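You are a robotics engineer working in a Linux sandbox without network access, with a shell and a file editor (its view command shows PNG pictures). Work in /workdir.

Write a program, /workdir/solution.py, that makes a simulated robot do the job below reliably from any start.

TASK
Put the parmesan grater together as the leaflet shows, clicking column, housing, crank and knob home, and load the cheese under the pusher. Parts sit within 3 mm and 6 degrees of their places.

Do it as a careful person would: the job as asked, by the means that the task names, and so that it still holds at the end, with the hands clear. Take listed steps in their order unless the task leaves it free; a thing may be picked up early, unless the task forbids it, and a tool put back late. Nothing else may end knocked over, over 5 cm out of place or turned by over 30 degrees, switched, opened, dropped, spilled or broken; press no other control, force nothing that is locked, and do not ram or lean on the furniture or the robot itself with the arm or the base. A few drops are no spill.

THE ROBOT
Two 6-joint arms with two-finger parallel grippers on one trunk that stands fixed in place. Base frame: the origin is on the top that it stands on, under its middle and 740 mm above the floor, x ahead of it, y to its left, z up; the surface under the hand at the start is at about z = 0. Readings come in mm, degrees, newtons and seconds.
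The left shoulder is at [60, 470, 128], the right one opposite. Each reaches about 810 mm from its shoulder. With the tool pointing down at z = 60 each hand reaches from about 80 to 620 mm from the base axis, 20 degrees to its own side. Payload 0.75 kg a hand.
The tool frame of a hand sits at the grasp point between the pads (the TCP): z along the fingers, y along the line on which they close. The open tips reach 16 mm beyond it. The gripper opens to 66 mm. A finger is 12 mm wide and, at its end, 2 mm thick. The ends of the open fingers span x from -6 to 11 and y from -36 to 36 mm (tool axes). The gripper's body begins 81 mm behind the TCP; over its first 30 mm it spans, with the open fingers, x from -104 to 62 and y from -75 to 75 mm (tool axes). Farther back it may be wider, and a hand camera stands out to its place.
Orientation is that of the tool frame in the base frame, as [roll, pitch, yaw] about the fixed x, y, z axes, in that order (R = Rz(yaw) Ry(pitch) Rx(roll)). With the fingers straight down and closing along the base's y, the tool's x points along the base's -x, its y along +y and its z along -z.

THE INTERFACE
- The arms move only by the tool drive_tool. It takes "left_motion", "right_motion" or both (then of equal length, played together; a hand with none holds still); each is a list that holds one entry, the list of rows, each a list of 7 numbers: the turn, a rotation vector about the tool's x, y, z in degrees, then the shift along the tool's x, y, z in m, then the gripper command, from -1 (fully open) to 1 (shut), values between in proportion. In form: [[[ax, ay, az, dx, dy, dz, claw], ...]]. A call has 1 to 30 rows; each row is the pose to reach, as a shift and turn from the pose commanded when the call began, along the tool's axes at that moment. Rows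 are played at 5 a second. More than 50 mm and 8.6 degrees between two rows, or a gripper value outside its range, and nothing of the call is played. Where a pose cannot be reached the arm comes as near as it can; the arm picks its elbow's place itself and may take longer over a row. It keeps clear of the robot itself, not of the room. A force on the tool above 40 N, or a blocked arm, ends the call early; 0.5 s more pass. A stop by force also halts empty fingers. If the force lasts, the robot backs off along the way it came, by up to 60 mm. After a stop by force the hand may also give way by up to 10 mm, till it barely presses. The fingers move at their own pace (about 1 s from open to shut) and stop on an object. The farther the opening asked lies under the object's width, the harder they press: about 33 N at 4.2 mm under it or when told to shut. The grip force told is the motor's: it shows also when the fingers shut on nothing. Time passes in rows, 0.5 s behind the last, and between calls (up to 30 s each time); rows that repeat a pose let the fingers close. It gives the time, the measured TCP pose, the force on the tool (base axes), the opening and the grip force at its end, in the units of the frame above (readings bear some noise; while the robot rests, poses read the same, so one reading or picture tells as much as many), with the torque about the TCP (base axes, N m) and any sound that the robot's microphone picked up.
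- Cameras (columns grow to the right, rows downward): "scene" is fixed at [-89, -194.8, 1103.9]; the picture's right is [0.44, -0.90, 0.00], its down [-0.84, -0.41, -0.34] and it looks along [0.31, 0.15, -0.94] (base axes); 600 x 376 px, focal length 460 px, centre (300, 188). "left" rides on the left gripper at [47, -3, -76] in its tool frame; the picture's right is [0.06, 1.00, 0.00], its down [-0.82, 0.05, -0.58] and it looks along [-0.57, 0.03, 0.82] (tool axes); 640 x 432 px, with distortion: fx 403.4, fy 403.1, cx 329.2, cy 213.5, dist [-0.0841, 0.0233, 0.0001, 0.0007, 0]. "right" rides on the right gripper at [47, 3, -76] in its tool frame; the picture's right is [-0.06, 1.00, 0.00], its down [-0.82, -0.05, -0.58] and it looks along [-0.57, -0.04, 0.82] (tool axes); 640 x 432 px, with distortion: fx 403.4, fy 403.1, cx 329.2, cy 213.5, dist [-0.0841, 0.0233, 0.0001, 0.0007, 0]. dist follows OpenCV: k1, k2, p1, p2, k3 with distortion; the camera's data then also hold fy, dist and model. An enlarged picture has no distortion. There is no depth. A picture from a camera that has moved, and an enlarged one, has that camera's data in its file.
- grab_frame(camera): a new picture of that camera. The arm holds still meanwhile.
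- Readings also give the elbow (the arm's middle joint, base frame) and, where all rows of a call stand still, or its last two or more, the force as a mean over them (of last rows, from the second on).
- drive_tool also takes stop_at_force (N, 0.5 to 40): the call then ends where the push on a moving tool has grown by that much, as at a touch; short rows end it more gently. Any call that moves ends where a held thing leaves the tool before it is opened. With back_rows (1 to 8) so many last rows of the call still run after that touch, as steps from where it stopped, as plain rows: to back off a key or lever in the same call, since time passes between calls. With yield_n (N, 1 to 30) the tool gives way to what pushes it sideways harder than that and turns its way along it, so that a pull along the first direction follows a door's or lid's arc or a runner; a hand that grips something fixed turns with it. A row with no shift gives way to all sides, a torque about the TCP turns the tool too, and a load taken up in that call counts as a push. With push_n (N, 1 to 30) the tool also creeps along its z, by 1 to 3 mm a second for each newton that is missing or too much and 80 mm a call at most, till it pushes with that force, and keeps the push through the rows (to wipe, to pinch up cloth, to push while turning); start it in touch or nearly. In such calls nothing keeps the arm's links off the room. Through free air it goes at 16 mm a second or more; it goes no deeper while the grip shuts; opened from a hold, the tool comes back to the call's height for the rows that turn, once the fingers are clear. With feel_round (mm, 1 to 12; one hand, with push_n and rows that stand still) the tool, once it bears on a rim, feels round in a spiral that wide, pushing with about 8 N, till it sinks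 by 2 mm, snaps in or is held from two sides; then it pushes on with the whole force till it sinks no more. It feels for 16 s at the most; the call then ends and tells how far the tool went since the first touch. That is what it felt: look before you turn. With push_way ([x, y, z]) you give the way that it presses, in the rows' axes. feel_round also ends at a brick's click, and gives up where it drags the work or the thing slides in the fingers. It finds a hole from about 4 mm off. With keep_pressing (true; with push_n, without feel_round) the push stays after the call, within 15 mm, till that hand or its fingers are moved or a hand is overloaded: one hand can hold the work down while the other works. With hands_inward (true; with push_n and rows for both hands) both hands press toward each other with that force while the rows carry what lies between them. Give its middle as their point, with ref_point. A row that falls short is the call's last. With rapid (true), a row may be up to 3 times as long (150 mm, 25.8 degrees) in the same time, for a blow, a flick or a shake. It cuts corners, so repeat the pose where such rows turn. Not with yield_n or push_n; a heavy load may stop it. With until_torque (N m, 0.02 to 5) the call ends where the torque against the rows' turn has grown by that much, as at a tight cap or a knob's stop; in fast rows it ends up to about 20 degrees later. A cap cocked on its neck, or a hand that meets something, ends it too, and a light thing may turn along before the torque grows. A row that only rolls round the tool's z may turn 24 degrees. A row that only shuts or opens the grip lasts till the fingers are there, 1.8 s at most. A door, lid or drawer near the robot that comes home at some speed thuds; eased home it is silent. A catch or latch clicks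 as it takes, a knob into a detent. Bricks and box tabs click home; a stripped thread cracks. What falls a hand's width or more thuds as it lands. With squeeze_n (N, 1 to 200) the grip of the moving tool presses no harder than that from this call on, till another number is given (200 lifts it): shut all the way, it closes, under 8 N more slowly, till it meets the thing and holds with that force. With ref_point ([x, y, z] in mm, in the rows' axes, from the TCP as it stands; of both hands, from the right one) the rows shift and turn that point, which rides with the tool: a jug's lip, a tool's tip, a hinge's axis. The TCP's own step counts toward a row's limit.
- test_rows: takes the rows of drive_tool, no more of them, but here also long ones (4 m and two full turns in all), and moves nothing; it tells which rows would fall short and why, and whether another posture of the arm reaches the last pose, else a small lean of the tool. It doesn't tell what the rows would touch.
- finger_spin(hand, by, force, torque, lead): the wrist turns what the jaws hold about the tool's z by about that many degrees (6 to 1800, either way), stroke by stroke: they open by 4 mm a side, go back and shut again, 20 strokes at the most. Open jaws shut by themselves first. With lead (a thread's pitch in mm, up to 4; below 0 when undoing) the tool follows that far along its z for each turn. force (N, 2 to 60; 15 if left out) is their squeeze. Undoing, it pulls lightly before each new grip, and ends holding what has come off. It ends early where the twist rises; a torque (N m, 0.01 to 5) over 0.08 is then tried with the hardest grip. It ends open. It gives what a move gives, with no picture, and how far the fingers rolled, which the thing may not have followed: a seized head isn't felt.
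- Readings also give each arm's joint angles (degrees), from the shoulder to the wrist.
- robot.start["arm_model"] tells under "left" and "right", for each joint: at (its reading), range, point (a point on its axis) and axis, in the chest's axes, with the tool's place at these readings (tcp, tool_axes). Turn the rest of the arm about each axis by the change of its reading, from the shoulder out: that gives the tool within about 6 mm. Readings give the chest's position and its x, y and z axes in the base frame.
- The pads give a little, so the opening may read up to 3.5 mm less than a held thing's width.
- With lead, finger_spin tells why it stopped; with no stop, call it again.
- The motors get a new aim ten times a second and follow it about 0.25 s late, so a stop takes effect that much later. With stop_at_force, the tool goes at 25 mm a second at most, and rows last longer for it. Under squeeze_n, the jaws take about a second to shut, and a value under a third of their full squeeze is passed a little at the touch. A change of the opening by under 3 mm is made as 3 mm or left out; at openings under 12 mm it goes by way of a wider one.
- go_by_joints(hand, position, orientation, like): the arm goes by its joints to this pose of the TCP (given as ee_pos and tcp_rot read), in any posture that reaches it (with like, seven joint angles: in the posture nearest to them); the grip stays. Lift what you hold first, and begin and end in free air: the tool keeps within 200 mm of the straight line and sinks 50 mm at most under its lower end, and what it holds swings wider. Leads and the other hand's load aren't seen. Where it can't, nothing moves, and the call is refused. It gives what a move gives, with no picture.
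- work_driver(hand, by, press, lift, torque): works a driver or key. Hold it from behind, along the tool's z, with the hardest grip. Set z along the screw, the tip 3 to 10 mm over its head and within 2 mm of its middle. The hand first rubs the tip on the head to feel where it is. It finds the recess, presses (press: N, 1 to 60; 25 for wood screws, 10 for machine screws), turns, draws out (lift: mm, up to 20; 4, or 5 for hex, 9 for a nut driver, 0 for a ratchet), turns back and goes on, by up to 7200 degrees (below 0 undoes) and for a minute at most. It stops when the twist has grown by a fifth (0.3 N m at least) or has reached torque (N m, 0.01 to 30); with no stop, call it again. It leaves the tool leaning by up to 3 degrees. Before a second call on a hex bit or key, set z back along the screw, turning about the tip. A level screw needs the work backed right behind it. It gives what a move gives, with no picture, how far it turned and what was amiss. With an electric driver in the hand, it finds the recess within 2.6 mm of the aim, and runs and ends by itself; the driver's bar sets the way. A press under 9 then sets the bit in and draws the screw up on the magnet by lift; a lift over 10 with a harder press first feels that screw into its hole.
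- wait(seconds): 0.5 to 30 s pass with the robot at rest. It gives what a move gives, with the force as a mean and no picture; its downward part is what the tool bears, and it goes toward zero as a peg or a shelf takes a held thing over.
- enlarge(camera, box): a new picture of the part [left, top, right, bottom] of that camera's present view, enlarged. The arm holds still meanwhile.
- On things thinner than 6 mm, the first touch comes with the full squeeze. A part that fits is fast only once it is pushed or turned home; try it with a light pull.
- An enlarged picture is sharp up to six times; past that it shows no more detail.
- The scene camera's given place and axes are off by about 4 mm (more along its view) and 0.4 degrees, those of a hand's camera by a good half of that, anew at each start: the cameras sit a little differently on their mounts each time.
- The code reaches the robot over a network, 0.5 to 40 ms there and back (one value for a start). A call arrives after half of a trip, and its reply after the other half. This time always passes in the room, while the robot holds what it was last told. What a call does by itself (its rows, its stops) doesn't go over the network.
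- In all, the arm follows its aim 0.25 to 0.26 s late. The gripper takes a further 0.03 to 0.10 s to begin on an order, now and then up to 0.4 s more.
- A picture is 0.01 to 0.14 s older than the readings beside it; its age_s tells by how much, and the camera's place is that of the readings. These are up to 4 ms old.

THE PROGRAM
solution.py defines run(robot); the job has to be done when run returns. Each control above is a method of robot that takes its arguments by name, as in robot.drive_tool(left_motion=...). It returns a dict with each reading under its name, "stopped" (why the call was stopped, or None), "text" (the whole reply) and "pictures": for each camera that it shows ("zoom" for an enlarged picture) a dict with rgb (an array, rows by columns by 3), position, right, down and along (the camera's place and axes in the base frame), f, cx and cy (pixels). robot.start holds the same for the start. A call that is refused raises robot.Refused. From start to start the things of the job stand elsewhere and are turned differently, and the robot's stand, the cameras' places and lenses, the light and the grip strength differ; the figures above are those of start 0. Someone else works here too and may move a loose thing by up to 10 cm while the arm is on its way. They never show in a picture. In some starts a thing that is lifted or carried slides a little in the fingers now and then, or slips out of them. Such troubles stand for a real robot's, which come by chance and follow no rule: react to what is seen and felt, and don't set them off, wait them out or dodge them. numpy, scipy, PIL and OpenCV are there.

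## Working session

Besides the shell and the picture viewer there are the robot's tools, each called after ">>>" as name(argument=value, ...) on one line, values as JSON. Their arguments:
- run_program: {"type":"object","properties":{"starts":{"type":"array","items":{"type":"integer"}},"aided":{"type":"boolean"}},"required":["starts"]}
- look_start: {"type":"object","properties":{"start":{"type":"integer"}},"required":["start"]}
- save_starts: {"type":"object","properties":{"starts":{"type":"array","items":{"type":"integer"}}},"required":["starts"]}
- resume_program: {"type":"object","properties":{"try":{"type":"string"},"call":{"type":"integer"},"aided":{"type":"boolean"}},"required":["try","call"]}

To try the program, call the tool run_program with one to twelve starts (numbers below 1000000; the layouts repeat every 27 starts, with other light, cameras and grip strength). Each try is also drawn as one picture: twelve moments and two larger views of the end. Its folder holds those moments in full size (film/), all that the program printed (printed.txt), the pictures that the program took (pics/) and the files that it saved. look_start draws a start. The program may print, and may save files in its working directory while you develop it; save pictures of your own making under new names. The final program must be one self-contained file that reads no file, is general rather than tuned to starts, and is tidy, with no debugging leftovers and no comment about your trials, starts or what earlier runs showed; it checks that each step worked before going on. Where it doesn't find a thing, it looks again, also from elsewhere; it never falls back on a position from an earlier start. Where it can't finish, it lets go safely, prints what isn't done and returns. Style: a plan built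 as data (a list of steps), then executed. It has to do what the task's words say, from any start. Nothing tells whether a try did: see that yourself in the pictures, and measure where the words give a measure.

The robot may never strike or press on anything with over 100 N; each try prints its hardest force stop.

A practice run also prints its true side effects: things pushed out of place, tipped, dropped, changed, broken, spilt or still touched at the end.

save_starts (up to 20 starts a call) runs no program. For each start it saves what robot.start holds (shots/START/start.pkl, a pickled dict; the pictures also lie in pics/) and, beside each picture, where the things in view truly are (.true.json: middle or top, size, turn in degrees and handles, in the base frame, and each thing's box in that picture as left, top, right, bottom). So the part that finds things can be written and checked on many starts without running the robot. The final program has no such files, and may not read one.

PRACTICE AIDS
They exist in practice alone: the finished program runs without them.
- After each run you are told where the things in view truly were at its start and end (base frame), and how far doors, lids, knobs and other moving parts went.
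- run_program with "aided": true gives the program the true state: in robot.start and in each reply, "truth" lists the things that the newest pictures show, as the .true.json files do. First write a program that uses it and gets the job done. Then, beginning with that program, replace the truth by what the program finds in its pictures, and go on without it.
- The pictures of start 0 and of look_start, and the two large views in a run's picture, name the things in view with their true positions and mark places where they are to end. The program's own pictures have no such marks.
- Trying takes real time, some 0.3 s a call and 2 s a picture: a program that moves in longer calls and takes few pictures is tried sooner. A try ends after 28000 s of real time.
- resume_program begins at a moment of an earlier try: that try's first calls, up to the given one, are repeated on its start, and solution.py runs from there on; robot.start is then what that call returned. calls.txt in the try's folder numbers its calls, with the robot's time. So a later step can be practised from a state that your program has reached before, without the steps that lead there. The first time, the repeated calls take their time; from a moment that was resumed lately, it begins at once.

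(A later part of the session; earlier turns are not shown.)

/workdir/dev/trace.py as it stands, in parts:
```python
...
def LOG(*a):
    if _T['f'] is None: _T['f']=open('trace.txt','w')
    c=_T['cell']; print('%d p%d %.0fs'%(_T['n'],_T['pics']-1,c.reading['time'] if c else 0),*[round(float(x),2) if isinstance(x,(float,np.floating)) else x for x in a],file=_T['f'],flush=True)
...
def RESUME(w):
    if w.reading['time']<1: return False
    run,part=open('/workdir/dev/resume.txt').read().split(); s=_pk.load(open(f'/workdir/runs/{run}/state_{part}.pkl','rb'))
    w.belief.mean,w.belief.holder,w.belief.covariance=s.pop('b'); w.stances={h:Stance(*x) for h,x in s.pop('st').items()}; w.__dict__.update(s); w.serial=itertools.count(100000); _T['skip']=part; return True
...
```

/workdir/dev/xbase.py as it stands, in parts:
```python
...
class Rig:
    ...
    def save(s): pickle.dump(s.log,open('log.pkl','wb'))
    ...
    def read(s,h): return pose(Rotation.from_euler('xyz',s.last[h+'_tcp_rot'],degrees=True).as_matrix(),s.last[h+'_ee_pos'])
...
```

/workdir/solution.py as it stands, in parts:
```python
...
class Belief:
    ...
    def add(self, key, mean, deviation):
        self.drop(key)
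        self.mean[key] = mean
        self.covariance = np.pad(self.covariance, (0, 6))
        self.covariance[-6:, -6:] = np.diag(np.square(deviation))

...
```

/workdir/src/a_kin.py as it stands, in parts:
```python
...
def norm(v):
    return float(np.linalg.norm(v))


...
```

```bash
cd /workdir && cat src/i_looks.py
```

```text
# ----------------------------------------------------------------------------------------------
# Looking about with the hands' cameras
# ----------------------------------------------------------------------------------------------
SPOTS = np.array([(x, y, 25.0) for x in range(60, 680, 25) for y in range(-600, 601, 25)])
# The stretch of table that each hand looks over first.
PATCHES = {"left": np.array([[110.0, 30.0], [540.0, 520.0]]),
           "right": np.array([[70.0, -470.0], [620.0, 30.0]])}
EXPECTED = {"left": ["small board", "bowl", "drum", "cheese"],
            "right": ["wide board", "housing", "hopper", "column", "pusher", "crank", "knob"]}
SURE, LIKELY = 0.55, 0.42


def within(points, region):
    return np.all((points[..., :2] >= region[0]) & (points[..., :2] <= region[1]), -1)


def around(point, reach):
    return np.clip([point[:2] - reach, point[:2] + reach], *TABLE)


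class Eyes(Arms):
    """Chooses where to look from, and keeps the belief in step with the pictures."""

    def __init__(self, robot):
        super().__init__(robot)
        pictures = robot.start["pictures"]
        self.gains = {hand: white_balance(pictures[hand]) for hand in SIDE}
        self.lenses = {hand: self.view_of(pictures[hand], hand) for hand in SIDE}
        self.openings = {hand: cv2.erode(lens.free, np.ones((25, 25))).ravel()
                         for hand, lens in self.lenses.items()}

    def view_of(self, picture, hand):
        stance = self.stances[hand]
        exact = postures(hand, camera_pose(picture) @ inverse(self.mounts[hand]), -8)
        q = next((q for q in exact if np.abs(q - stance.q).max() < 1), stance.q)
        return View(picture, hand, {**self.stances, hand: stance._replace(q=q)}, self.gains[hand],
                    self.mounts[hand])

    def snap(self, hand, point=None, reach=0.0):
        """A new view; enlarged, if a point is given, to so many mm round it."""
        if point is None:
            picture = self.robot.grab_frame(camera=hand)["pictures"][hand]
        else:
            lens = self.lenses[hand]
            seen = apply(inverse(self.where(hand) @ self.belief.mean[hand, "mount"]), point)
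            size = np.array(lens.free.shape[::-1])
            half = size * np.clip(reach * lens.f / max(seen[2], 1) / size[1], 0.12, 0.5)
            centre = np.clip(lens.pixels(seen), half, size - half)
            box = np.round(np.r_[centre - half, centre + half]).astype(int).tolist()
            picture = self.robot.enlarge(camera=hand, box=box)["pictures"]["zoom"]
        return self.view_of(picture, hand)

    def middle(self, name):
        return apply(self.where(name), SHAPES[name].middle)

    def track(self, view, name):
        seen, self.belief = tracked_in(self.belief, view, name)
        return seen

    def take_bearings(self, view):
        """Places a view by the large things that it shows."""
        known = [name for name in LANDMARKS[:3] if name in self.belief.holder]
        for name in sorted(known, key=lambda name: -self.belief.sight(view, name, 100).share):
            self.track(view, name)

    def go_to_view(self, hand, targets, distances, elevations, worth):
        """Takes a camera to the best clear place from which it sees one of the targets."""
        room, now, options = self.room(hand), self.stances[hand].q, []
        mount, failures = self.belief.mean[hand, "mount"], itertools.count()
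        for _ in range(1500):
            target = targets[RANDOM.integers(len(targets))]
            toward = about_z(RANDOM.uniform(0, 360)) @ about_y(-RANDOM.uniform(*elevations)) @ X
            camera = frame(-toward, RANDOM.normal(size=3), target + RANDOM.uniform(*distances) * toward)
            camera = camera @ spin(5 * X)
            (q,), strain = room.strain([camera @ inverse(mount)])
            if strain < 2.5 and abs(q[3]) < 100:
                cost = 0.1 * strain + joint_travel(q, now) / 2500 - worth(camera, q)
                options.append((cost, q, camera[:3, 3], target))
        for _, q, eye, target in sorted(options, key=lambda option: option[0]):
            stances = {**self.stances, hand: self.stances[hand]._replace(q=q, opening=OPEN)}
            if (room.clearance(q, OPEN) > 28 and crowding(hand, q) > CROWDED and not
                    self.belief.hidden(eye, target + 45 * unit([eye - target]), stances).any()):
                path = room.route(now, q, OPEN)
                if path:
                    self.jaws[hand] = OPEN
                    return self.travel(hand, q, path)
                if next(failures) > 3:
                    break
        raise Mishap(f"the {hand} camera finds no place to look from")

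    def look(self, hand, targets, distances, elevations, worth):
        self.go_to_view(hand, targets, distances, elevations, worth)
        self.views.append(self.snap(hand))
        self.take_bearings(self.views[-1])
        return self.views[-1]

    def covered(self, hand, camera, points):
        rays = camera[:3, 3] - points
        cells = self.lenses[hand].cells(*apply(inverse(camera), points).T)
        return (self.openings[hand][cells] * ramp(np.linalg.norm(rays, axis=1), 600, 430)
                * ramp(unit(rays)[:, 2], 0.45, 0.7))

    def scan(self, hand, region, count):
        """Takes so many views of a region, each of what has been seen least."""
        spots = SPOTS[within(SPOTS, region)]
        for _ in range(count):
            need = 0.4 ** sum((self.covered(view.hand, self.belief.camera(view), spots)
                               for view in self.views if view.hand == hand), np.zeros(len(spots)))
            targets = spots[RANDOM.choice(len(spots), 60, p=need / need.sum())]
            self.look(hand, targets, (300, 380), (55, 90),
                      lambda camera, q: self.covered(hand, camera, spots) @ need / need.sum())

    def calibrate(self, hand):
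        """Learns an arm's errors by looking at the base from unlike postures."""
        seen = []
        for _ in range(7):
            view = self.look(hand, [self.middle("base")], (270, 350), (45, 85), lambda camera, q: min(
                [norm((q - earlier) / [60, 40, 50, 90, 70, 400]) for earlier in seen] + [1.0]))
            if self.belief.support(view, "base")[0] > 0.45:
                seen.append(view.stances[hand].q)
            if len(seen) == 3:
                return
        raise Mishap(f"the {hand} camera does not make out the base")

    def find(self, name, views, region, hint=None):
        """Searches views for a thing and believes in it if the evidence, returned, suffices."""
        score, belief = found_in(self.belief, views, name, region, hint)
        if score > LIKELY:
            self.belief = belief
        return score

    def apart_from(self, name, points):
        """Which points are not over or close by a thing."""
        corners = SHAPES[name].corners
        box = np.column_stack([corners.min(0), corners.max(0)]).reshape(1, 6)
        return box_distances(apply(inverse(self.where(name)), points * [1, 1, 0] + 8 * Z), box) > 25

    def chart_clutter(self):
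        """Marks what is neither bare table nor a known thing, as high as the views allow it to be."""
        grid = np.array(list(itertools.product(range(150, 700, 12), range(-640, 641, 12), (8, 30, 55))))
        seen, bare = np.zeros(len(grid)), np.zeros(len(grid), bool)
        for view in self.views:
            cells = view.cells(*apply(inverse(self.belief.camera(view)), grid).T)
            free = view.free.ravel()[cells] > 0
            free[free] = ~self.belief.hidden(self.belief.camera(view)[:3, 3], grid[free], view.stances)
            seen += free
            bare |= free & (cv2.blur(view.colour("table"), (5, 5)).ravel()[cells] > 60)
        for name in self.belief.holder:
            bare |= ~self.apart_from(name, grid)
        solid = np.cumprod((~bare & (seen > 0)).reshape(-1, 3), 1).ravel() > 0
        self.clutter = grid[solid].astype(float)

    def survey(self):
        """Finds the base, learns the arms by it, and finds the things expected on each side."""
        centre = np.array([[200.0, -150.0], [420.0, 220.0]])
        self.park("right")
        for attempt in range(8):
            self.scan("left", centre + 20 * attempt * np.array([[-1], [1]]), 1)
            if self.find("base", self.views[-1:], TABLE) > LIKELY:
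                break
        else:
            raise Mishap("the base is not to be seen")
        for hand in SIDE:
            self.calibrate(hand)
            self.scan(hand, PATCHES[hand], 6 if hand == "left" else 9)
            self.park(hand)
        for hand, names in EXPECTED.items():
            for name in names:
                self.find(name, [view for view in self.views if view.hand == hand or name in LANDMARKS],
                          np.clip(PATCHES[hand] + [[-40], [40]], *TABLE))
        self.find_peg()
        self.find_leaflet()
        self.chart_clutter()
        self.views = []

    def find_peg(self):
        """Settles at which end of the wide board its peg stands: in doubt, at the far one."""
        name, turned = "wide board", self.belief.copy()
        if name in turned.holder:
            turned.mean[name] = self.where(name) @ spin(180 * Z)
            LOG("peg", self.where(name)[0, 1], sum(peg_vote(self.belief, v) for v in self.views), sum(peg_vote(turned, v) for v in self.views))  # DEV
            vote = sum(peg_vote(turned, view) - peg_vote(self.belief, view) for view in self.views)
            if vote > 15 * self.where(name)[0, 1]:
                self.belief = followed(self.belief, self.views, name, turned.where(name),
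                                       spread([1, 1, 0.1], [0.03, 0.03, 0.3]))

    def find_leaflet(self):
        """Finds the leaflet, with a look at each of its lower corners if the views are too few."""
        score, belief = found_in(self.belief, self.views, "leaflet", TABLE)
        LOG("leaflet", score)  # DEV
        if score > SURE:
            self.belief = belief
        elif score:
            for corner in apply(belief.where("leaflet"), [(-170, -75, 30), (170, -75, 30)]):
                self.look(self.nearer_hand(corner, None), [corner], (300, 380), (40, 70),
                          lambda camera, q: 0)
            self.find("leaflet", self.views, TABLE)

    def look_round(self, hand, point, elevations):
        """Looks at a point closely, from a side that the views so far do not have."""
        ways = [self.belief.camera(view)[:3, 3] - point for view in self.views]
        return self.look(hand, [point], (200, 270), elevations, lambda camera, q: min(
            [angle_between(camera[:3, 3] - point, way) / 50 for way in ways] + [1.0]))

    def inspect(self, name, preferred):
        """Looks at a loose part closely from several sides; tells whether it is there."""
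        point, hint, self.views = self.middle(name), self.where(name), []
        hand = self.nearer_hand(point, preferred)
        self.look_round(hand, point, (40, 75))
        for count in range(2, 5):
            self.look_round(hand, point, (40, 75))
            score = self.find(name, self.views, around(point, 60), hint)
            if score > SURE or score < 0.1 * count:
                break
            if score > LIKELY:
                point = self.middle(name)
        if score > LIKELY:
            self.clutter = self.clutter[self.apart_from(name, self.clutter)]
            if name == "housing":
                self.tell_ends_apart(hand)
            self.check_neighbours(name)
            self.set_on_floor(name, self.room(hand))
        else:
            self.belief.drop(name)
        return score > LIKELY

    def set_on_floor(self, name, room):
        """Takes out an error in a part's height that has it sink into what it rests on."""
        where = self.where(name)
        points = apply(where, SHAPES[name].skin(2.5))
        sunk = (room.floor(points, -3) - points[:, 2]).max()
        if 0 < sunk < 8:
            self.belief.mean[name] = shift(sunk * Z) @ where
            self.belief.doubt(name, spread(sunk * Z, 0), pose(where[:3, :3].T))

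    def tell_ends_apart(self, hand):
        """Looks at the housing's ends until it is plain which one is open."""
        vote = sum(mouth_vote(self.belief, view) for view in self.views)
        for _ in range(3):
            if abs(vote) > 0.7:
                break
            barrel = self.where("housing") @ BARREL
            view = self.look(hand, [barrel[:3, 3]], (190, 300), (25, 90), lambda camera, q, barrel=barrel:
                             3 * abs(unit(apply(inverse(barrel), camera[:3, 3]))[2]))
            self.track(view, "housing")
            vote += mouth_vote(self.belief, view)
        LOG("vote", vote, len(self.views))  # DEV
        if vote < 0:
            self.belief = followed(self.belief, self.views, "housing",
                                   self.where("housing") @ spin(180 * Z), spread(2, 2))

    def check_neighbours(self, name):
        """Follows the other loose parts that the views show, in case they have been moved."""
        for other in self.loose():
            views = [view for view in self.views if self.covered(
                view.hand, self.belief.camera(view), self.middle(other)[None])[0] > 0.5]
            if other != name and views and not sum(bool(self.track(view, other)) for view in views):
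                self.find(other, self.views, around(self.middle(other), 130), self.where(other))

    def locate(self, name, hand):
        """Makes sure of a loose part's pose, searching ever wider if it is not where it was."""
        searches = [(looker, np.clip(PATCHES[looker] + [[-90], [90]], *TABLE), 8)
                    for looker in (hand, OTHER[hand])]
        try:
            if name in self.belief.holder:
                last = self.middle(name)
                if self.inspect(name, hand):
                    return
                searches.insert(0, (self.nearer_hand(last, hand), around(last, 160), 3))
            for looker, region, count in searches:
                self.park(OTHER[looker])
                self.scan(looker, region, count)
                if self.find(name, self.views, region) > LIKELY and self.inspect(name, hand):
                    return
                self.views = []
            raise Mishap(f"the {name} is not to be found")
        finally:
            self.views = []

    def nearer_hand(self, point, preferred):
        """The hand that is best placed to look at a point; the other one makes way."""
        hand = min(SIDE, key=lambda hand: norm(point - shoulder(hand)) - 200 * (hand == preferred))
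        self.park(OTHER[hand])
        return hand

    def fitted(self):
        return [name for name in PLACES if self.belief.holder.get(name) == "base"]

    def track_grater(self, view, but=None):
        """Follows the base and what is on it; below 0 if the view mostly speaks against them."""
        names = [name for name in ["base", *self.fitted()] if name not in (but, "cheese")]
        names.sort(key=lambda name: -self.belief.sight(view, name, 100).share * SHAPES[name].radius)
        results = [self.track(view, name) for name in names]
        return results.count(True) - results.count(False)

    def check_grater(self):
        """Makes sure that the base is where it was, and finds it anew if it is not."""
        self.views = []
        for _ in range(3):
            view = self.look("left", [self.middle("base")], (300, 380), (45, 80),
                             lambda camera, q: RANDOM.uniform())
            if evidence(self.belief, [view], "base") > 0.35:
                break
        else:
            before, riders = self.belief, {name: self.belief.mean[name] for name in self.fitted()}
            self.belief = before.copy()
            for name in riders:
                self.belief.drop(name)
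            if self.find("base", self.views, around(self.middle("base"), 180)) <= LIKELY:
                self.belief = before
                raise Mishap("the base is not to be seen")
            for name, where in riders.items():
                self.belief.put(name, where, spread(1, 1), "base")
        self.views = []
        self.park("left")
```

```bash
cd /workdir && cat > dev/build.sh <<'EOF'
#!/bin/bash
# usage: dev/build.sh final|dev
cd /workdir
if [ "$1" = final ]; then
  cat src/*.py | grep -v '# DEV$' | sed 's/RESUME(fitter) or //' > solution.py
else
  cat src/*.py dev/trace.py > solution.py
fi
python -m py_compile solution.py && wc -l solution.py
EOF
chmod +x dev/build.sh; dev/build.sh final
cat > dev/lint.py <<'EOF'
import ast,re,collections,builtins
src=open('/workdir/solution.py').read(); t=ast.parse(src)
print('long',[(i+1,len(l)) for i,l in enumerate(src.split('\n')) if len(l)>100].__len__(), 'max',max(map(len,src.split('\n'))))
words=collections.Counter(re.findall(r'[A-Za-z_][A-Za-z_0-9]*',src))
for n in ast.walk(t):
    if isinstance(n,(ast.FunctionDef,ast.ClassDef)) and words[n.name]<2: print('unused def',n.name)
for n in t.body:
    if isinstance(n,ast.Assign):
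        for x in ast.walk(n):
            if isinstance(x,ast.Name) and isinstance(x.ctx,ast.Store) and words[x.id]<2: print('unused const',x.id)
    if isinstance(n,(ast.Import,ast.ImportFrom)):
        for a in n.names:
            if words[a.asname or a.name]<2: print('unused import',a.name)
for f in ast.walk(t):
    if isinstance(f,ast.FunctionDef):
        st={x.id for x in ast.walk(f) if isinstance(x,ast.Name) and isinstance(x.ctx,ast.Store)}|{a.arg for a in f.args.args}
        ld={x.id for x in ast.walk(f) if isinstance(x,ast.Name) and isinstance(x.ctx,ast.Load)}
        u=st-ld-{'_','self'}
        if u: print('unused local',f.name,u)
defined=set(dir(builtins))
for n in ast.walk(t):
    if isinstance(n,ast.Name) and isinstance(n.ctx,ast.Store): defined.add(n.id)
    if isinstance(n,(ast.FunctionDef,ast.ClassDef)): defined.add(n.name)
    if isinstance(n,ast.arg): defined.add(n.arg)
    if isinstance(n,ast.ExceptHandler) and n.name: defined.add(n.name)
    if isinstance(n,(ast.Import,ast.ImportFrom)): defined|={a.asname or a.name for a in n.names}
print('undefined',{n.id for n in ast.walk(t) if isinstance(n,ast.Name) and n.id not in defined})
print('suspect',[l.strip() for l in src.split('\n') if re.search(r'open\(|pickle|truth|DEV|LOG|\.load\(',l)])
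EOF
python dev/lint.py; awk 'length>100{print NR": "length}' solution.py | tr '\n' ' '
```

```text
2437 solution.py
long 60 max 109
undefined set()
suspect []
200: 101 308: 101 346: 101 347: 102 395: 102 400: 105 457: 102 518: 106 525: 104 532: 105 538: 101 661: 103 776: 103 836: 105 864: 102 871: 101 872: 104 915: 105 941: 104 945: 104 968: 106 1025: 101 1031: 101 1033: 101 1142: 101 1197: 103 1199: 104 1262: 103 1336: 103 1372: 101 1374: 102 1392: 101 1459: 103 1501: 101 1506: 104 1509: 102 1519: 101 1521: 104 1559: 102 1560: 104 1581: 104 1661: 104 1705: 102 1727: 102 1728: 104 1733: 103 1757: 104 1829: 106 1930: 103 1960: 103 1962: 105 2011: 107 2015: 101 2040: 107 2059: 101 2098: 101 2119: 102 2183: 101 2193: 109 2364: 108 
```

>>> run_program(starts=[108,109,110,111,112,113,114,115,116])

```text
start 108: the program ran to its end; ended at 756 s after 503 calls; force stops 0; side effects: none; picture: runs/022_start108/film.png
truly, at the start (base frame, mm): grater base middle [341.0, -35.0, 19.0], turned -86.0 degrees; cheese bowl middle [371.0, 247.0, 35.0], turned -81.0 degrees; grating drum middle [206.0, 243.0, 46.0], turned -64.0 degrees; grater hopper middle [455.0, -412.0, 24.0], turned 76.0 degrees; parmesan chunk middle [345.0, 341.0, 28.0], turned -147.0 degrees; cheese pusher middle [299.0, -361.0, 45.0], turned -85.0 degrees; grater column middle [228.0, -266.0, 53.0], turned -172.0 degrees; grater housing middle [349.0, -221.0, 71.0], turned 58.0 degrees; grater crank middle [225.0, -393.0, 26.0], turned 135.0 degrees; grater knob middle [344.0, -317.0, 29.0], turned 9.0 degrees; wide parts board middle [336.0, -295.0, 12.0], turned -86.0 degrees; small parts board middle [296.0, 261.0, 13.0], turned -81.0 degrees; leaflet middle [606.0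, -32.0, 133.0], turned -90.0 degrees; roasting pan middle [550.0, 375.0, 12.0], turned -90.0 degrees
truly, at the end (base frame, mm): grater base middle [341.0, -36.0, 19.0], turned -86.0 degrees; cheese bowl middle [338.0, 8.0, 41.0], turned -7.0 degrees; grating drum middle [344.0, -74.0, 132.0], turned 3.0 degrees; grater hopper middle [343.0, -78.0, 206.0], turned -87.0 degrees; parmesan chunk middle [345.0, -78.0, 171.0], turned 3.0 degrees; cheese pusher middle [345.0, -79.0, 220.0], turned 93.0 degrees; grater column middle [344.0, -78.0, 59.0], turned 94.0 degrees; grater housing middle [344.0, -78.0, 143.0], turned -87.0 degrees; grater crank middle [347.0, -126.0, 103.0], turned 0.0 degrees; grater knob middle [348.0, -138.0, 70.0], turned -177.0 degrees; wide parts board middle [336.0, -295.0, 12.0], turned -86.0 degrees; small parts board middle [296.0, 261.0, 13.0], turned -81.0 degrees; orange t-shirt middle [282.0, 536.0, 32.0], its own corners (two of the hem, then the upper outer ends) [[361.0, 540.0, 1.0], [289.0, 532.0, 1.0], [233.0, 634.0, 1.0], [337.0, 459.0, 1.0]], the middle of its top edge [198.0, 559.0, 5.0], 20% lying open; roasting pan middle [550.0, 375.0, 12.0], turned -90.0 degrees; red napkin middle [297.0, -618.0, 20.0], its own corners [[263.0, -562.0, 1.0], [216.0, -631.0, 3.0], [271.0, -699.0, 16.0], [409.0, -534.0, 24.0]], 24% lying open
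The grater is put together and loaded.

start 109: the program ran to its end; ended at 776 s after 487 calls; force stops 0; side effects: none; picture: runs/022_start109/film.png
truly, at the start (base frame, mm): grater base middle [267.0, -22.0, 19.0], turned -93.0 degrees; cheese bowl middle [366.0, 251.0, 35.0], turned -89.0 degrees; grating drum middle [202.0, 270.0, 46.0], turned -72.0 degrees; grater hopper middle [372.0, -383.0, 28.0], turned 170.0 degrees; parmesan chunk middle [356.0, 333.0, 28.0], turned -138.0 degrees; cheese pusher middle [295.0, -239.0, 45.0], turned 83.0 degrees; grater column middle [163.0, -239.0, 41.0], turned -11.0 degrees; grater housing middle [405.0, -292.0, 71.0], turned 176.0 degrees; grater crank middle [202.0, -380.0, 26.0], turned -83.0 degrees; wide parts board middle [320.0, -290.0, 12.0], turned -90.0 degrees; small parts board middle [294.0, 275.0, 13.0], turned -89.0 degrees; leaflet middle [588.0, -69.0, 133.0], turned -91.0 degrees; roasting pan middle [550.0, 375.0, 12.0], turned -90.0 degrees
truly, at the end (base frame, mm): grater base middle [268.0, -22.0, 19.0], turned -93.0 degrees; cheese bowl middle [272.0, 21.0, 41.0], turned -102.0 degrees; grating drum middle [266.0, -60.0, 132.0], turned 177.0 degrees; grater hopper middle [265.0, -65.0, 206.0], turned -93.0 degrees; parmesan chunk middle [266.0, -65.0, 171.0], turned -3.0 degrees; cheese pusher middle [263.0, -64.0, 220.0], turned 177.0 degrees; grater column middle [265.0, -64.0, 59.0], turned 87.0 degrees; grater housing middle [265.0, -64.0, 143.0], turned -93.0 degrees; grater crank middle [262.0, -112.0, 103.0], turned 178.0 degrees; grater knob middle [261.0, -124.0, 70.0], turned -3.0 degrees; wide parts board middle [320.0, -290.0, 12.0], turned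 -90.0 degrees; small parts board middle [294.0, 275.0, 13.0], turned -89.0 degrees; orange t-shirt middle [282.0, 536.0, 32.0], its own corners (two of the hem, then the upper outer ends) [[361.0, 540.0, 1.0], [289.0, 532.0, 1.0], [233.0, 634.0, 1.0], [337.0, 459.0, 1.0]], the middle of its top edge [198.0, 559.0, 5.0], 20% lying open; roasting pan middle [550.0, 375.0, 12.0], turned -90.0 degrees; red napkin middle [298.0, -618.0, 20.0], its own corners [[263.0, -562.0, 1.0], [216.0, -631.0, 3.0], [271.0, -699.0, 16.0], [410.0, -534.0, 24.0]], 24% lying open; leaflet middle [588.0, -69.0, 133.0], turned -91.0 degrees
The grater is put together and loaded.

start 110: the program ran to its end; ended at 826 s after 526 calls; force stops 0; side effects: none; picture: runs/022_start110/film.png
truly, at the start (base frame, mm): grater base middle [324.0, -12.0, 19.0], turned -90.0 degrees; cheese bowl middle [387.0, 224.0, 35.0], turned -92.0 degrees; grating drum middle [224.0, 252.0, 46.0], turned -74.0 degrees; grater hopper middle [447.0, -330.0, 28.0], turned -15.0 degrees; parmesan chunk middle [415.0, 305.0, 28.0], turned 65.0 degrees; cheese pusher middle [315.0, -306.0, 45.0], turned 174.0 degrees; grater column middle [136.0, -344.0, 41.0], turned 3.0 degrees; grater housing middle [371.0, -203.0, 71.0], turned -99.0 degrees; grater crank middle [217.0, -286.0, 26.0], turned -15.0 degrees; grater knob middle [437.0, -200.0, 29.0], turned -72.0 degrees; wide parts board middle [320.0, -283.0, 12.0], turned -87.0 degrees; small parts board middle [316.0, 252.0, 13.0], turned -92.0 degrees; leaflet middle [600.0, -51.0, 133.0], turned -94.0 degrees
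truly, at the end (base frame, mm): grater base middle [326.0, -13.0, 19.0], turned -90.0 degrees; cheese bowl middle [325.0, 32.0, 41.0], turned 18.0 degrees; grating drum middle [326.0, -51.0, 132.0], turned 180.0 degrees; grater hopper middle [326.0, -55.0, 206.0], turned 0.0 degrees; parmesan chunk middle [326.0, -53.0, 171.0], turned 91.0 degrees; cheese pusher middle [324.0, -54.0, 220.0], turned 0.0 degrees; grater column middle [326.0, -55.0, 59.0], turned 91.0 degrees; grater housing middle [326.0, -55.0, 143.0], turned -90.0 degrees; grater crank middle [326.0, -103.0, 103.0], turned 2.0 degrees; grater knob middle [327.0, -115.0, 70.0], turned -180.0 degrees; wide parts board middle [320.0, -283.0, 12.0], turned -87.0 degrees; small parts board middle [316.0, 252.0, 13.0], turned -92.0 degrees; orange t-shirt middle [282.0, 536.0, 32.0], its own corners (two of the hem, then the upper outer ends) [[361.0, 540.0, 1.0], [289.0, 532.0, 1.0], [233.0, 634.0, 1.0], [337.0, 459.0, 1.0]], the middle of its top edge [198.0, 559.0, 5.0], 20% lying open; roasting pan middle [550.0, 375.0, 12.0], turned -90.0 degrees; red napkin middle [297.0, -618.0, 20.0], its own corners [[263.0, -562.0, 1.0], [216.0, -631.0, 3.0], [271.0, -699.0, 16.0], [409.0, -534.0, 24.0]], 24% lying open
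The grater is put together and loaded.

start 111: the program ran to its end; ended at 796 s after 542 calls; force stops 0; side effects: none; picture: runs/022_start111/film.png
truly, at the start (base frame, mm): grater base middle [325.0, 74.0, 19.0], turned -93.0 degrees; cheese bowl middle [347.0, 338.0, 35.0], turned -89.0 degrees; grating drum middle [218.0, 333.0, 46.0], turned -69.0 degrees; grater hopper middle [417.0, -288.0, 28.0], turned -101.0 degrees; parmesan chunk middle [206.0, 468.0, 16.0], turned -163.0 degrees; cheese pusher middle [201.0, -108.0, 45.0], turned 13.0 degrees; grater column middle [102.0, -302.0, 15.0], turned -43.0 degrees; grater housing middle [386.0, -108.0, 71.0], turned -41.0 degrees; grater crank middle [228.0, -227.0, 26.0], turned -90.0 degrees; grater knob middle [304.0, -97.0, 29.0], turned 171.0 degrees; wide parts board middle [320.0, -190.0, 12.0], turned -90.0 degrees; small parts board middle [310.0, 340.0, 13.0], turned -88.0 degrees; leaflet middle [609.0, 35.0, 133.0], turned -88.0 degrees; roasting pan middle [550.0, 475.0, 12.0], turned -90.0 degrees; orange t-shirt middle [282.0, 636.0, 32.0], its own corners (two of the hem, then the upper outer ends) [[361.0, 640.0, 1.0], [289.0, 632.0, 1.0], [233.0, 734.0, 1.0], [336.0, 559.0, 1.0]], the middle of its top edge [198.0, 659.0, 5.0], 20% lying open
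truly, at the end (base frame, mm): grater base middle [326.0, 73.0, 19.0], turned -93.0 degrees; cheese bowl middle [329.0, 118.0, 41.0], turned -62.0 degrees; grating drum middle [324.0, 35.0, 132.0], turned -4.0 degrees; grater hopper middle [323.0, 31.0, 206.0], turned -93.0 degrees; cheese pusher middle [323.0, 30.0, 219.0], turned -3.0 degrees; grater column middle [324.0, 31.0, 59.0], turned -93.0 degrees; grater housing middle [324.0, 31.0, 143.0], turned -93.0 degrees; grater crank middle [322.0, -17.0, 103.0], turned -6.0 degrees; grater knob middle [323.0, -29.0, 70.0], turned 177.0 degrees; small parts board middle [310.0, 340.0, 13.0], turned -88.0 degrees; red napkin middle [298.0, -518.0, 20.0], its own corners [[263.0, -462.0, 1.0], [216.0, -531.0, 3.0], [271.0, -599.0, 16.0], [410.0, -434.0, 24.0]], 24% lying open; wide parts board middle [320.0, -190.0, 12.0], turned -90.0 degrees; orange t-shirt middle [282.0, 636.0, 32.0], its own corners (two of the hem, then the upper outer ends) [[361.0, 640.0, 1.0], [289.0, 632.0, 1.0], [233.0, 734.0, 1.0], [336.0, 559.0, 1.0]], the middle of its top edge [198.0, 659.0, 5.0], 20% lying open; roasting pan middle [550.0, 475.0, 12.0], turned -90.0 degrees; table caddy middle [547.0, -513.0, 13.0], turned -90.0 degrees
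The grater is put together and loaded.

start 112: the program ran to its end; ended at 847 s after 532 calls; force stops 0; side effects: none; picture: runs/022_start112/film.png
truly, at the start (base frame, mm): grater base middle [327.0, 62.0, 19.0], turned -91.0 degrees; cheese bowl middle [392.0, 305.0, 35.0], turned -90.0 degrees; grating drum middle [228.0, 326.0, 46.0], turned -69.0 degrees; grater hopper middle [348.0, -253.0, 28.0], turned 1.0 degrees; parmesan chunk middle [335.0, 469.0, 16.0], turned -109.0 degrees; cheese pusher middle [329.0, -99.0, 45.0], turned -85.0 degrees; grater column middle [112.0, -255.0, 15.0], turned -165.0 degrees; grater housing middle [440.0, -110.0, 71.0], turned -14.0 degrees; grater crank middle [207.0, -295.0, 26.0], turned -115.0 degrees; grater knob middle [165.0, -78.0, 12.0], turned -97.0 degrees; small parts board middle [320.0, 330.0, 13.0], turned -90.0 degrees; wide parts board middle [320.0, -190.0, 12.0], turned -90.0 degrees; leaflet middle [594.0, 82.0, 133.0], turned -90.0 degrees
truly, at the end (base frame, mm): grater base middle [328.0, 61.0, 19.0], turned -91.0 degrees; cheese bowl middle [330.0, 107.0, 41.0], turned -82.0 degrees; grating drum middle [328.0, 23.0, 132.0], turned -2.0 degrees; grater hopper middle [327.0, 18.0, 206.0], turned 179.0 degrees; parmesan chunk middle [328.0, 18.0, 171.0], turned -1.0 degrees; cheese pusher middle [326.0, 19.0, 220.0], turned -93.0 degrees; grater column middle [327.0, 19.0, 59.0], turned -92.0 degrees; grater housing middle [327.0, 19.0, 143.0], turned -92.0 degrees; grater crank middle [325.0, -29.0, 103.0], turned 177.0 degrees; grater knob middle [324.0, -41.0, 70.0], turned -2.0 degrees; small parts board middle [320.0, 330.0, 13.0], turned -90.0 degrees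; red napkin middle [297.0, -518.0, 20.0], its own corners [[263.0, -462.0, 1.0], [216.0, -531.0, 3.0], [271.0, -599.0, 16.0], [409.0, -434.0, 24.0]], 24% lying open; wide parts board middle [320.0, -190.0, 12.0], turned -90.0 degrees; roasting pan middle [550.0, 475.0, 12.0], turned -90.0 degrees; orange t-shirt middle [282.0, 636.0, 32.0], its own corners (two of the hem, then the upper outer ends) [[361.0, 640.0, 1.0], [289.0, 632.0, 1.0], [233.0, 734.0, 1.0], [337.0, 559.0, 1.0]], the middle of its top edge [198.0, 659.0, 5.0], 20% lying open; table caddy middle [547.0, -513.0, 13.0], turned -90.0 degrees
crank: the crank is no longer where it was
The grater is put together and loaded.

start 113: the program ran to its end; ended at 896 s after 559 calls; force stops 0; side effects: none; picture: runs/022_start113/film.png
truly, at the start (base frame, mm): grater base middle [296.0, -25.0, 19.0], turned -76.0 degrees; cheese bowl middle [392.0, 205.0, 35.0], turned -90.0 degrees; grating drum middle [228.0, 226.0, 46.0], turned -70.0 degrees; grater hopper middle [420.0, -418.0, 23.0], turned -96.0 degrees; parmesan chunk middle [305.0, 366.0, 16.0], turned -135.0 degrees; cheese pusher middle [522.0, -313.0, 19.0], turned 111.0 degrees; grater column middle [138.0, -351.0, 41.0], turned -66.0 degrees; grater housing middle [307.0, -236.0, 71.0], turned -102.0 degrees; grater crank middle [194.0, -252.0, 26.0], turned 102.0 degrees; grater knob middle [270.0, -369.0, 29.0], turned -94.0 degrees; small parts board middle [320.0, 230.0, 13.0], turned -90.0 degrees; wide parts board middle [320.0, -290.0, 12.0], turned -90.0 degrees; leaflet middle [610.0, -52.0, 133.0], turned -89.0 degrees; roasting pan middle [550.0, 375.0, 12.0], turned -90.0 degrees
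truly, at the end (base frame, mm): grater base middle [296.0, -26.0, 19.0], turned -76.0 degrees; cheese bowl middle [285.0, 15.0, 41.0], turned 6.0 degrees; grating drum middle [306.0, -63.0, 132.0], turned -166.0 degrees; grater hopper middle [307.0, -66.0, 206.0], turned 14.0 degrees; parmesan chunk middle [305.0, -65.0, 171.0], turned -168.0 degrees; cheese pusher middle [306.0, -68.0, 219.0], turned 104.0 degrees; grater column middle [307.0, -66.0, 59.0], turned 104.0 degrees; grater housing middle [307.0, -66.0, 143.0], turned -76.0 degrees; grater crank middle [318.0, -113.0, 103.0], turned -163.0 degrees; grater knob middle [320.0, -125.0, 70.0], turned -166.0 degrees; wide parts board middle [320.0, -290.0, 12.0], turned -90.0 degrees; small parts board middle [320.0, 230.0, 13.0], turned -90.0 degrees; orange t-shirt middle [282.0, 536.0, 32.0], its own corners (two of the hem, then the upper outer ends) [[361.0, 540.0, 1.0], [289.0, 532.0, 1.0], [233.0, 634.0, 1.0], [337.0, 459.0, 1.0]], the middle of its top edge [198.0, 559.0, 5.0], 20% lying open; roasting pan middle [550.0, 375.0, 12.0], turned -90.0 degrees; red napkin middle [298.0, -618.0, 20.0], its own corners [[263.0, -562.0, 1.0], [216.0, -631.0, 3.0], [271.0, -699.0, 16.0], [410.0, -534.0, 24.0]], 24% lying open
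cheese: the cheese cannot be fitted as it is held
The grater is put together and loaded.

start 114: the program ran to its end; ended at 846 s after 534 calls; force stops 0; side effects: none; picture: runs/022_start114/film.png
truly, at the start (base frame, mm): grater base middle [318.0, -15.0, 19.0], turned -87.0 degrees; cheese bowl middle [377.0, 266.0, 35.0], turned -162.0 degrees; grating drum middle [228.0, 226.0, 46.0], turned -71.0 degrees; grater hopper middle [455.0, -406.0, 24.0], turned 157.0 degrees; parmesan chunk middle [261.0, 367.0, 16.0], turned 0.0 degrees; cheese pusher middle [289.0, -326.0, 45.0], turned -23.0 degrees; grater column middle [149.0, -243.0, 41.0], turned 123.0 degrees; grater housing middle [455.0, -219.0, 71.0], turned -75.0 degrees; grater crank middle [194.0, -313.0, 26.0], turned -4.0 degrees; grater knob middle [369.0, -406.0, 17.0], turned -9.0 degrees; small parts board middle [320.0, 230.0, 13.0], turned -90.0 degrees; wide parts board middle [325.0, -285.0, 12.0], turned -89.0 degrees; leaflet middle [612.0, -48.0, 133.0], turned -90.0 degrees; roasting pan middle [550.0, 375.0, 12.0], turned -90.0 degrees
truly, at the end (base frame, mm): grater base middle [318.0, -16.0, 19.0], turned -87.0 degrees; cheese bowl middle [317.0, 28.0, 41.0], turned -101.0 degrees; grating drum middle [320.0, -54.0, 132.0], turned -178.0 degrees; grater hopper middle [320.0, -58.0, 206.0], turned -87.0 degrees; parmesan chunk middle [319.0, -58.0, 171.0], turned 93.0 degrees; cheese pusher middle [318.0, -59.0, 220.0], turned -87.0 degrees; grater column middle [320.0, -57.0, 59.0], turned 92.0 degrees; grater housing middle [320.0, -57.0, 143.0], turned -87.0 degrees; grater crank middle [322.0, -106.0, 103.0], turned -179.0 degrees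; grater knob middle [322.0, -118.0, 70.0], turned -178.0 degrees; wide parts board middle [325.0, -285.0, 12.0], turned -89.0 degrees; small parts board middle [320.0, 230.0, 13.0], turned -90.0 degrees; orange t-shirt middle [282.0, 536.0, 32.0], its own corners (two of the hem, then the upper outer ends) [[361.0, 540.0, 1.0], [289.0, 532.0, 1.0], [233.0, 634.0, 1.0], [337.0, 459.0, 1.0]], the middle of its top edge [198.0, 559.0, 5.0], 20% lying open; roasting pan middle [550.0, 375.0, 12.0], turned -90.0 degrees; red napkin middle [297.0, -618.0, 20.0], its own corners [[263.0, -562.0, 1.0], [216.0, -631.0, 3.0], [271.0, -699.0, 16.0], [409.0, -534.0, 24.0]], 24% lying open
housing: stopped in row 1 (right hand): the held thing left the tool; the commanded pose is now the measured one
The grater is put together and loaded.

start 115: the program ran to its end; ended at 841 s after 554 calls; force stops 0; side effects: none; picture: runs/022_start115/film.png
truly, at the start (base frame, mm): grater base middle [272.0, -38.0, 19.0], turned -86.0 degrees; cheese bowl middle [306.0, 229.0, 35.0], turned -100.0 degrees; grating drum middle [148.0, 278.0, 46.0], turned -83.0 degrees; grater hopper middle [397.0, -391.0, 28.0], turned -136.0 degrees; parmesan chunk middle [324.0, 322.0, 28.0], turned 1.0 degrees; cheese pusher middle [281.0, -301.0, 45.0], turned -174.0 degrees; grater column middle [129.0, -321.0, 41.0], turned 3.0 degrees; grater housing middle [486.0, -92.0, 34.0], turned 124.0 degrees; grater crank middle [234.0, -383.0, 26.0], turned -138.0 degrees; grater knob middle [454.0, -310.0, 29.0], turned 96.0 degrees; wide parts board middle [320.0, -290.0, 12.0], turned -91.0 degrees; small parts board middle [240.0, 266.0, 13.0], turned -100.0 degrees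; leaflet middle [614.0, -17.0, 133.0], turned -89.0 degrees; roasting pan middle [550.0, 375.0, 12.0], turned -90.0 degrees
truly, at the end (base frame, mm): grater base middle [273.0, -39.0, 19.0], turned -86.0 degrees; cheese bowl middle [272.0, 6.0, 41.0], turned 99.0 degrees; grating drum middle [275.0, -77.0, 132.0], turned 4.0 degrees; grater hopper middle [275.0, -80.0, 206.0], turned -86.0 degrees; parmesan chunk middle [276.0, -80.0, 171.0], turned -175.0 degrees; cheese pusher middle [273.0, -80.0, 220.0], turned -176.0 degrees; grater column middle [276.0, -81.0, 59.0], turned 94.0 degrees; grater housing middle [276.0, -81.0, 143.0], turned -86.0 degrees; grater crank middle [279.0, -129.0, 103.0], turned -177.0 degrees; grater knob middle [278.0, -141.0, 70.0], turned -176.0 degrees; wide parts board middle [320.0, -290.0, 12.0], turned -91.0 degrees; small parts board middle [240.0, 266.0, 13.0], turned -100.0 degrees; orange t-shirt middle [282.0, 536.0, 32.0], its own corners (two of the hem, then the upper outer ends) [[361.0, 540.0, 1.0], [289.0, 532.0, 1.0], [233.0, 634.0, 1.0], [337.0, 459.0, 1.0]], the middle of its top edge [198.0, 559.0, 5.0], 20% lying open; roasting pan middle [550.0, 375.0, 12.0], turned -90.0 degrees; red napkin middle [297.0, -618.0, 20.0], its own corners [[263.0, -562.0, 1.0], [216.0, -631.0, 3.0], [271.0, -699.0, 16.0], [409.0, -534.0, 24.0]], 24% lying open
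The grater is put together and loaded.

start 116: the program ran to its end; ended at 871 s after 601 calls; force stops 0; side effects: none; picture: runs/022_start116/film.png
truly, at the start (base frame, mm): grater base middle [347.0, -14.0, 19.0], turned -100.0 degrees; cheese bowl middle [357.0, 238.0, 35.0], turned -97.0 degrees; grating drum middle [197.0, 278.0, 46.0], turned -80.0 degrees; grater hopper middle [392.0, -307.0, 28.0], turned 81.0 degrees; parmesan chunk middle [266.0, 218.0, 28.0], turned 77.0 degrees; cheese pusher middle [313.0, -205.0, 45.0], turned 139.0 degrees; grater column middle [154.0, -369.0, 41.0], turned 121.0 degrees; grater housing middle [428.0, -198.0, 71.0], turned 60.0 degrees; grater crank middle [133.0, -265.0, 14.0], turned 123.0 degrees; grater knob middle [277.0, -335.0, 29.0], turned -176.0 degrees; small parts board middle [289.0, 272.0, 13.0], turned -97.0 degrees; red napkin middle [297.0, -618.0, 20.0], its own corners [[263.0, -562.0, 1.0], [216.0, -631.0, 3.0], [271.0, -699.0, 16.0], [409.0, -534.0, 24.0]], 24% lying open; wide parts board middle [320.0, -290.0, 12.0], turned -90.0 degrees; table caddy middle [547.0, -613.0, 13.0], turned -90.0 degrees; leaflet middle [599.0, -17.0, 133.0], turned -88.0 degrees; roasting pan middle [550.0, 375.0, 12.0], turned -90.0 degrees
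truly, at the end (base frame, mm): grater base middle [348.0, -14.0, 19.0], turned -100.0 degrees; cheese bowl middle [355.0, 28.0, 41.0], turned 2.0 degrees; grating drum middle [341.0, -51.0, 132.0], turned -9.0 degrees; grater hopper middle [341.0, -55.0, 206.0], turned 80.0 degrees; parmesan chunk middle [341.0, -56.0, 171.0], turned -100.0 degrees; cheese pusher middle [343.0, -55.0, 220.0], turned 80.0 degrees; grater column middle [340.0, -55.0, 59.0], turned -100.0 degrees; grater housing middle [340.0, -55.0, 143.0], turned -100.0 degrees; grater crank middle [333.0, -102.0, 103.0], turned -8.0 degrees; grater knob middle [331.0, -115.0, 70.0], turned -9.0 degrees; wide parts board middle [320.0, -290.0, 12.0], turned -90.0 degrees; small parts board middle [289.0, 271.0, 13.0], turned -97.0 degrees; orange t-shirt middle [282.0, 536.0, 32.0], its own corners (two of the hem, then the upper outer ends) [[361.0, 540.0, 1.0], [289.0, 532.0, 1.0], [233.0, 634.0, 1.0], [337.0, 459.0, 1.0]], the middle of its top edge [198.0, 559.0, 5.0], 20% lying open; roasting pan middle [550.0, 375.0, 12.0], turned -90.0 degrees; red napkin middle [297.0, -618.0, 20.0], its own corners [[263.0, -562.0, 1.0], [216.0, -631.0, 3.0], [271.0, -699.0, 16.0], [409.0, -534.0, 24.0]], 24% lying open
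hopper: the hopper is no longer where it was
The grater is put together and loaded.
```

```bash
cd /workdir && cp solution.py /tmp/final_022.py && ls runs/022_start111 && ls runs/022_start111/pics | wc -l && ls runs/022_start111/pics | tail -30 | tr '\n' ' '; cat runs/022_start111/printed.txt; tail -5 runs/022_start111/calls.txt; cat dev/final.py; cat dev/show.py
```

```text
calls.txt
film
film.png
pics
printed.txt
solution.py
314
537_left.json 537_left.png 541_right.json 541_right.png 543_right.json 543_right.png 546_left.json 546_left.png 549_left.json 549_left.png 554_left.json 554_left.png 557_left.json 557_left.png 560_left.json 560_left.png 561_zoom.json 561_zoom.png 565_left.json 565_left.png 566_zoom.json 566_zoom.png 568_left.json 568_left.png 580_left.json 580_left.png 584_left.json 584_left.png 585_zoom.json 585_zoom.png The grater is put together and loaded.
538 789.4 s drive_tool
539 789.5 s grab_frame
540 789.6 s enlarge
541 793.0 s drive_tool
542 795.6 s drive_tool
from lib import *
for r in sorted(sum((glob.glob('/workdir/runs/'+g) for g in sys.argv[1:]),[])):
    if not os.path.exists(r+'/log.pkl'): continue
    L=pickle.load(open(r+'/log.pkl','rb')); T={}; bowl=[]
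    for e in L:
        for t in e['r'].get('truth',[]):
            T[TRUE.get(t['name'])]=t
    b=T['base']; base=shift(b['centre'][0],b['centre'][1],0)@spin(b['yaw']*Z); out=[]
    for n in PLACES:
        if n in T and n!='base':
            d=apply(inverse(base),np.array(T[n]['centre']))-apply(PLACES[n],SHAPES[n].middle)
            if norm(d)<20: out.append('%s %.1f %.1f %.1f /%.0f'%(n[:3],*d,T[n]['tilt']))
    print(r[-2:],' | '.join(out))
print(T['bowl'])
from lib import *
# show.py cols scale run:pics,... (suffix r = raw, b = belief before)
ims=[]
for a in sys.argv[3:]:
    r,ps=a.split(':'); R=Run(r if '_' in r else '*_start'+r)
    for p in ps.split(','): ims.append(R.draw(int(p.rstrip('rb')),float(sys.argv[2]),[] if p[-1]=='r' else None,'before' if p[-1]=='b' else 'after'))
mont('/workdir/pics/m.png',ims,int(sys.argv[1]))
```

View /workdir/runs/022_start111/film.png

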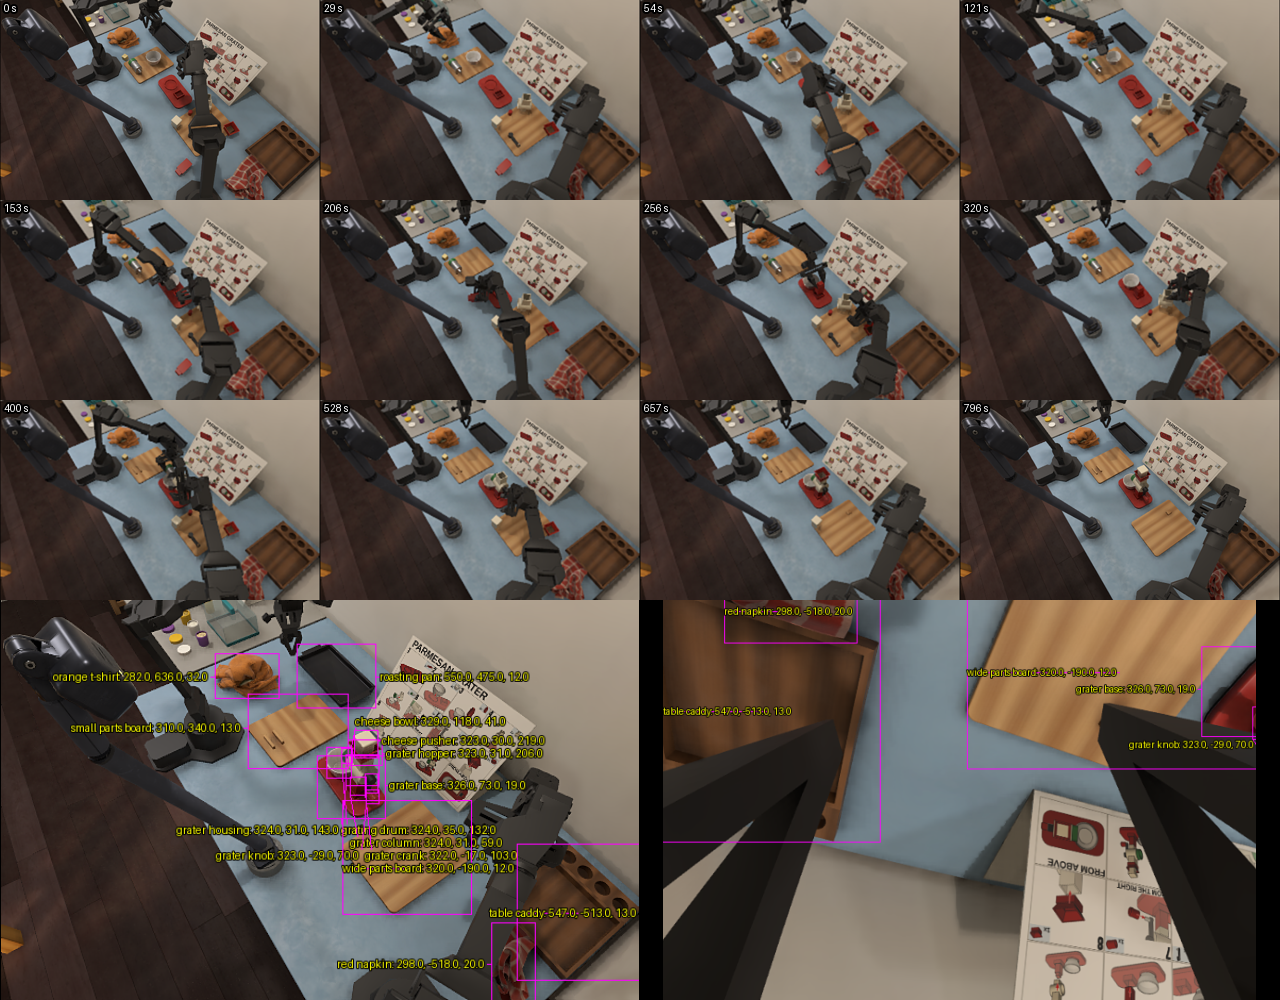

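```bash
cd /workdir && rm -f pics/m.png && cat > dev/mis.py <<'EOF'
# usage: python dev/mis.py < lines "start base(x,y,turn) bowl drum hopper cheese pusher column housing crank knob" each x,y,z,turn
import sys,numpy as np
P=dict(bowl=(-44.2,0,41.5),drum=(38.4,0,132),hopper=(42.4,0,206),cheese=(42.4,0,171),pusher=(42.4,0,219.5),column=(42.4,0,59),housing=(42.4,0,143),crank=(90.9,0,103),knob=(102.9,0,70))
F=dict(hopper=90,cheese=90,pusher=90,column=180,housing=360)
for l in sys.stdin:
    w=l.split()
    if not w: continue
    b=[float(x) for x in w[1].split(',')]; a=np.radians(b[2]); R=np.array([[np.cos(a),np.sin(a),0],[-np.sin(a),np.cos(a),0],[0,0,1]])
    out=[]
    for n,s in zip(P,w[2:]):
        if s=='-': continue
        v=[float(x) for x in s.split(',')]; d=R@(np.array(v[:3])-[b[0],b[1],0])-P[n]
        t=((v[3]-b[2]+F[n]/2)%F[n]-F[n]/2) if n in F and len(v)>3 else 0
        out.append('%s %.1f/%d'%(n[:4],np.linalg.norm(d),abs(t)))
    print(w[0],' '.join(out))
EOF
python dev/mis.py <<'EOF'
108 341,-36,-86 338,8,41 344,-74,132 343,-78,206,-87 345,-78,171,3 345,-79,220,93 344,-78,59,94 344,-78,143,-87 347,-126,103 348,-138,70
109 268,-22,-93 272,21,41 266,-60,132 265,-65,206,-93 266,-65,171,-3 263,-64,220,177 265,-64,59,87 265,-64,143,-93 262,-112,103 261,-124,70
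110 326,-13,-90 325,32,41 326,-51,132 326,-55,206,0 326,-53,171,91 324,-54,220,0 326,-55,59,91 326,-55,143,-90 326,-103,103 327,-115,70
111 326,73,-93 329,118,41 324,35,132 323,31,206,-93 - 323,30,219,-3 324,31,59,-93 324,31,143,-93 322,-17,103 323,-29,70
112 328,61,-91 330,107,41 328,23,132 327,18,206,179 328,18,171,-1 326,19,220,-93 327,19,59,-92 327,19,143,-92 325,-29,103 324,-41,70
113 296,-26,-76 285,15,41 306,-63,132 307,-66,206,14 305,-65,171,-168 306,-68,219,104 307,-66,59,104 307,-66,143,-76 318,-113,103 320,-125,70
114 318,-16,-87 317,28,41 320,-54,132 320,-58,206,-87 319,-58,171,93 318,-59,220,-87 320,-57,59,92 320,-57,143,-87 322,-106,103 322,-118,70
115 273,-39,-86 272,6,41 275,-77,132 275,-80,206,-86 276,-80,171,-175 273,-80,220,-176 276,-81,59,94 276,-81,143,-86 279,-129,103 278,-141,70
116 348,-14,-100 355,28,41 341,-51,132 341,-55,206,80 341,-56,171,-100 343,-55,220,80 340,-55,59,-100 340,-55,143,-100 333,-102,103 331,-115,70
EOF
python - <<'EOF'
from PIL import Image
ims=[Image.open(f'/workdir/runs/022_start111/pics/{n}.png').resize((480,324)) for n in ('537_left','541_right','543_right','585_zoom')]
m=Image.new('RGB',(960,648))
for i,im in enumerate(ims): m.paste(im,(480*(i%2),324*(i//2)))
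m.save('/workdir/pics/m.png')
EOF
```

```text
108 bowl 0.5/0 drum 0.4/0 hopp 1.0/1 chee 1.1/1 push 1.4/1 colu 0.3/0 hous 0.3/1 cran 0.8/0 knob 0.7/0
109 bowl 2.1/0 drum 0.3/0 hopp 1.0/0 chee 0.7/0 push 2.8/0 colu 0.9/0 hous 0.9/0 cran 1.5/0 knob 1.8/0
110 bowl 1.4/0 drum 0.4/0 hopp 0.4/0 chee 2.4/1 push 2.5/0 colu 0.4/1 hous 0.4/0 cran 0.9/0 knob 1.3/0
111 bowl 1.2/0 drum 0.3/0 hopp 0.9/0 push 1.1/0 colu 0.4/0 hous 0.4/0 cran 1.1/0 knob 2.5/0
112 bowl 2.2/0 drum 0.8/0 hopp 0.7/0 chee 1.0/0 push 1.4/2 colu 0.5/1 hous 0.5/1 cran 1.7/0 knob 2.4/0
113 bowl 2.0/0 drum 0.8/0 hopp 1.4/0 chee 2.5/2 push 1.0/0 colu 1.4/0 hous 1.4/0 cran 1.2/0 knob 1.2/0
114 bowl 1.4/0 drum 0.3/0 hopp 0.4/0 chee 1.3/0 push 2.4/0 colu 1.4/1 hous 1.4/0 cran 1.1/0 knob 1.6/0
115 bowl 2.3/0 drum 0.7/0 hopp 1.6/0 chee 1.3/1 push 3.3/0 colu 0.3/0 hous 0.3/0 cran 0.8/0 knob 2.3/0
116 bowl 1.7/0 drum 0.9/0 hopp 0.8/0 chee 0.4/0 push 2.5/0 colu 1.0/0 hous 1.0/0 cran 1.7/0 knob 0.9/0
```

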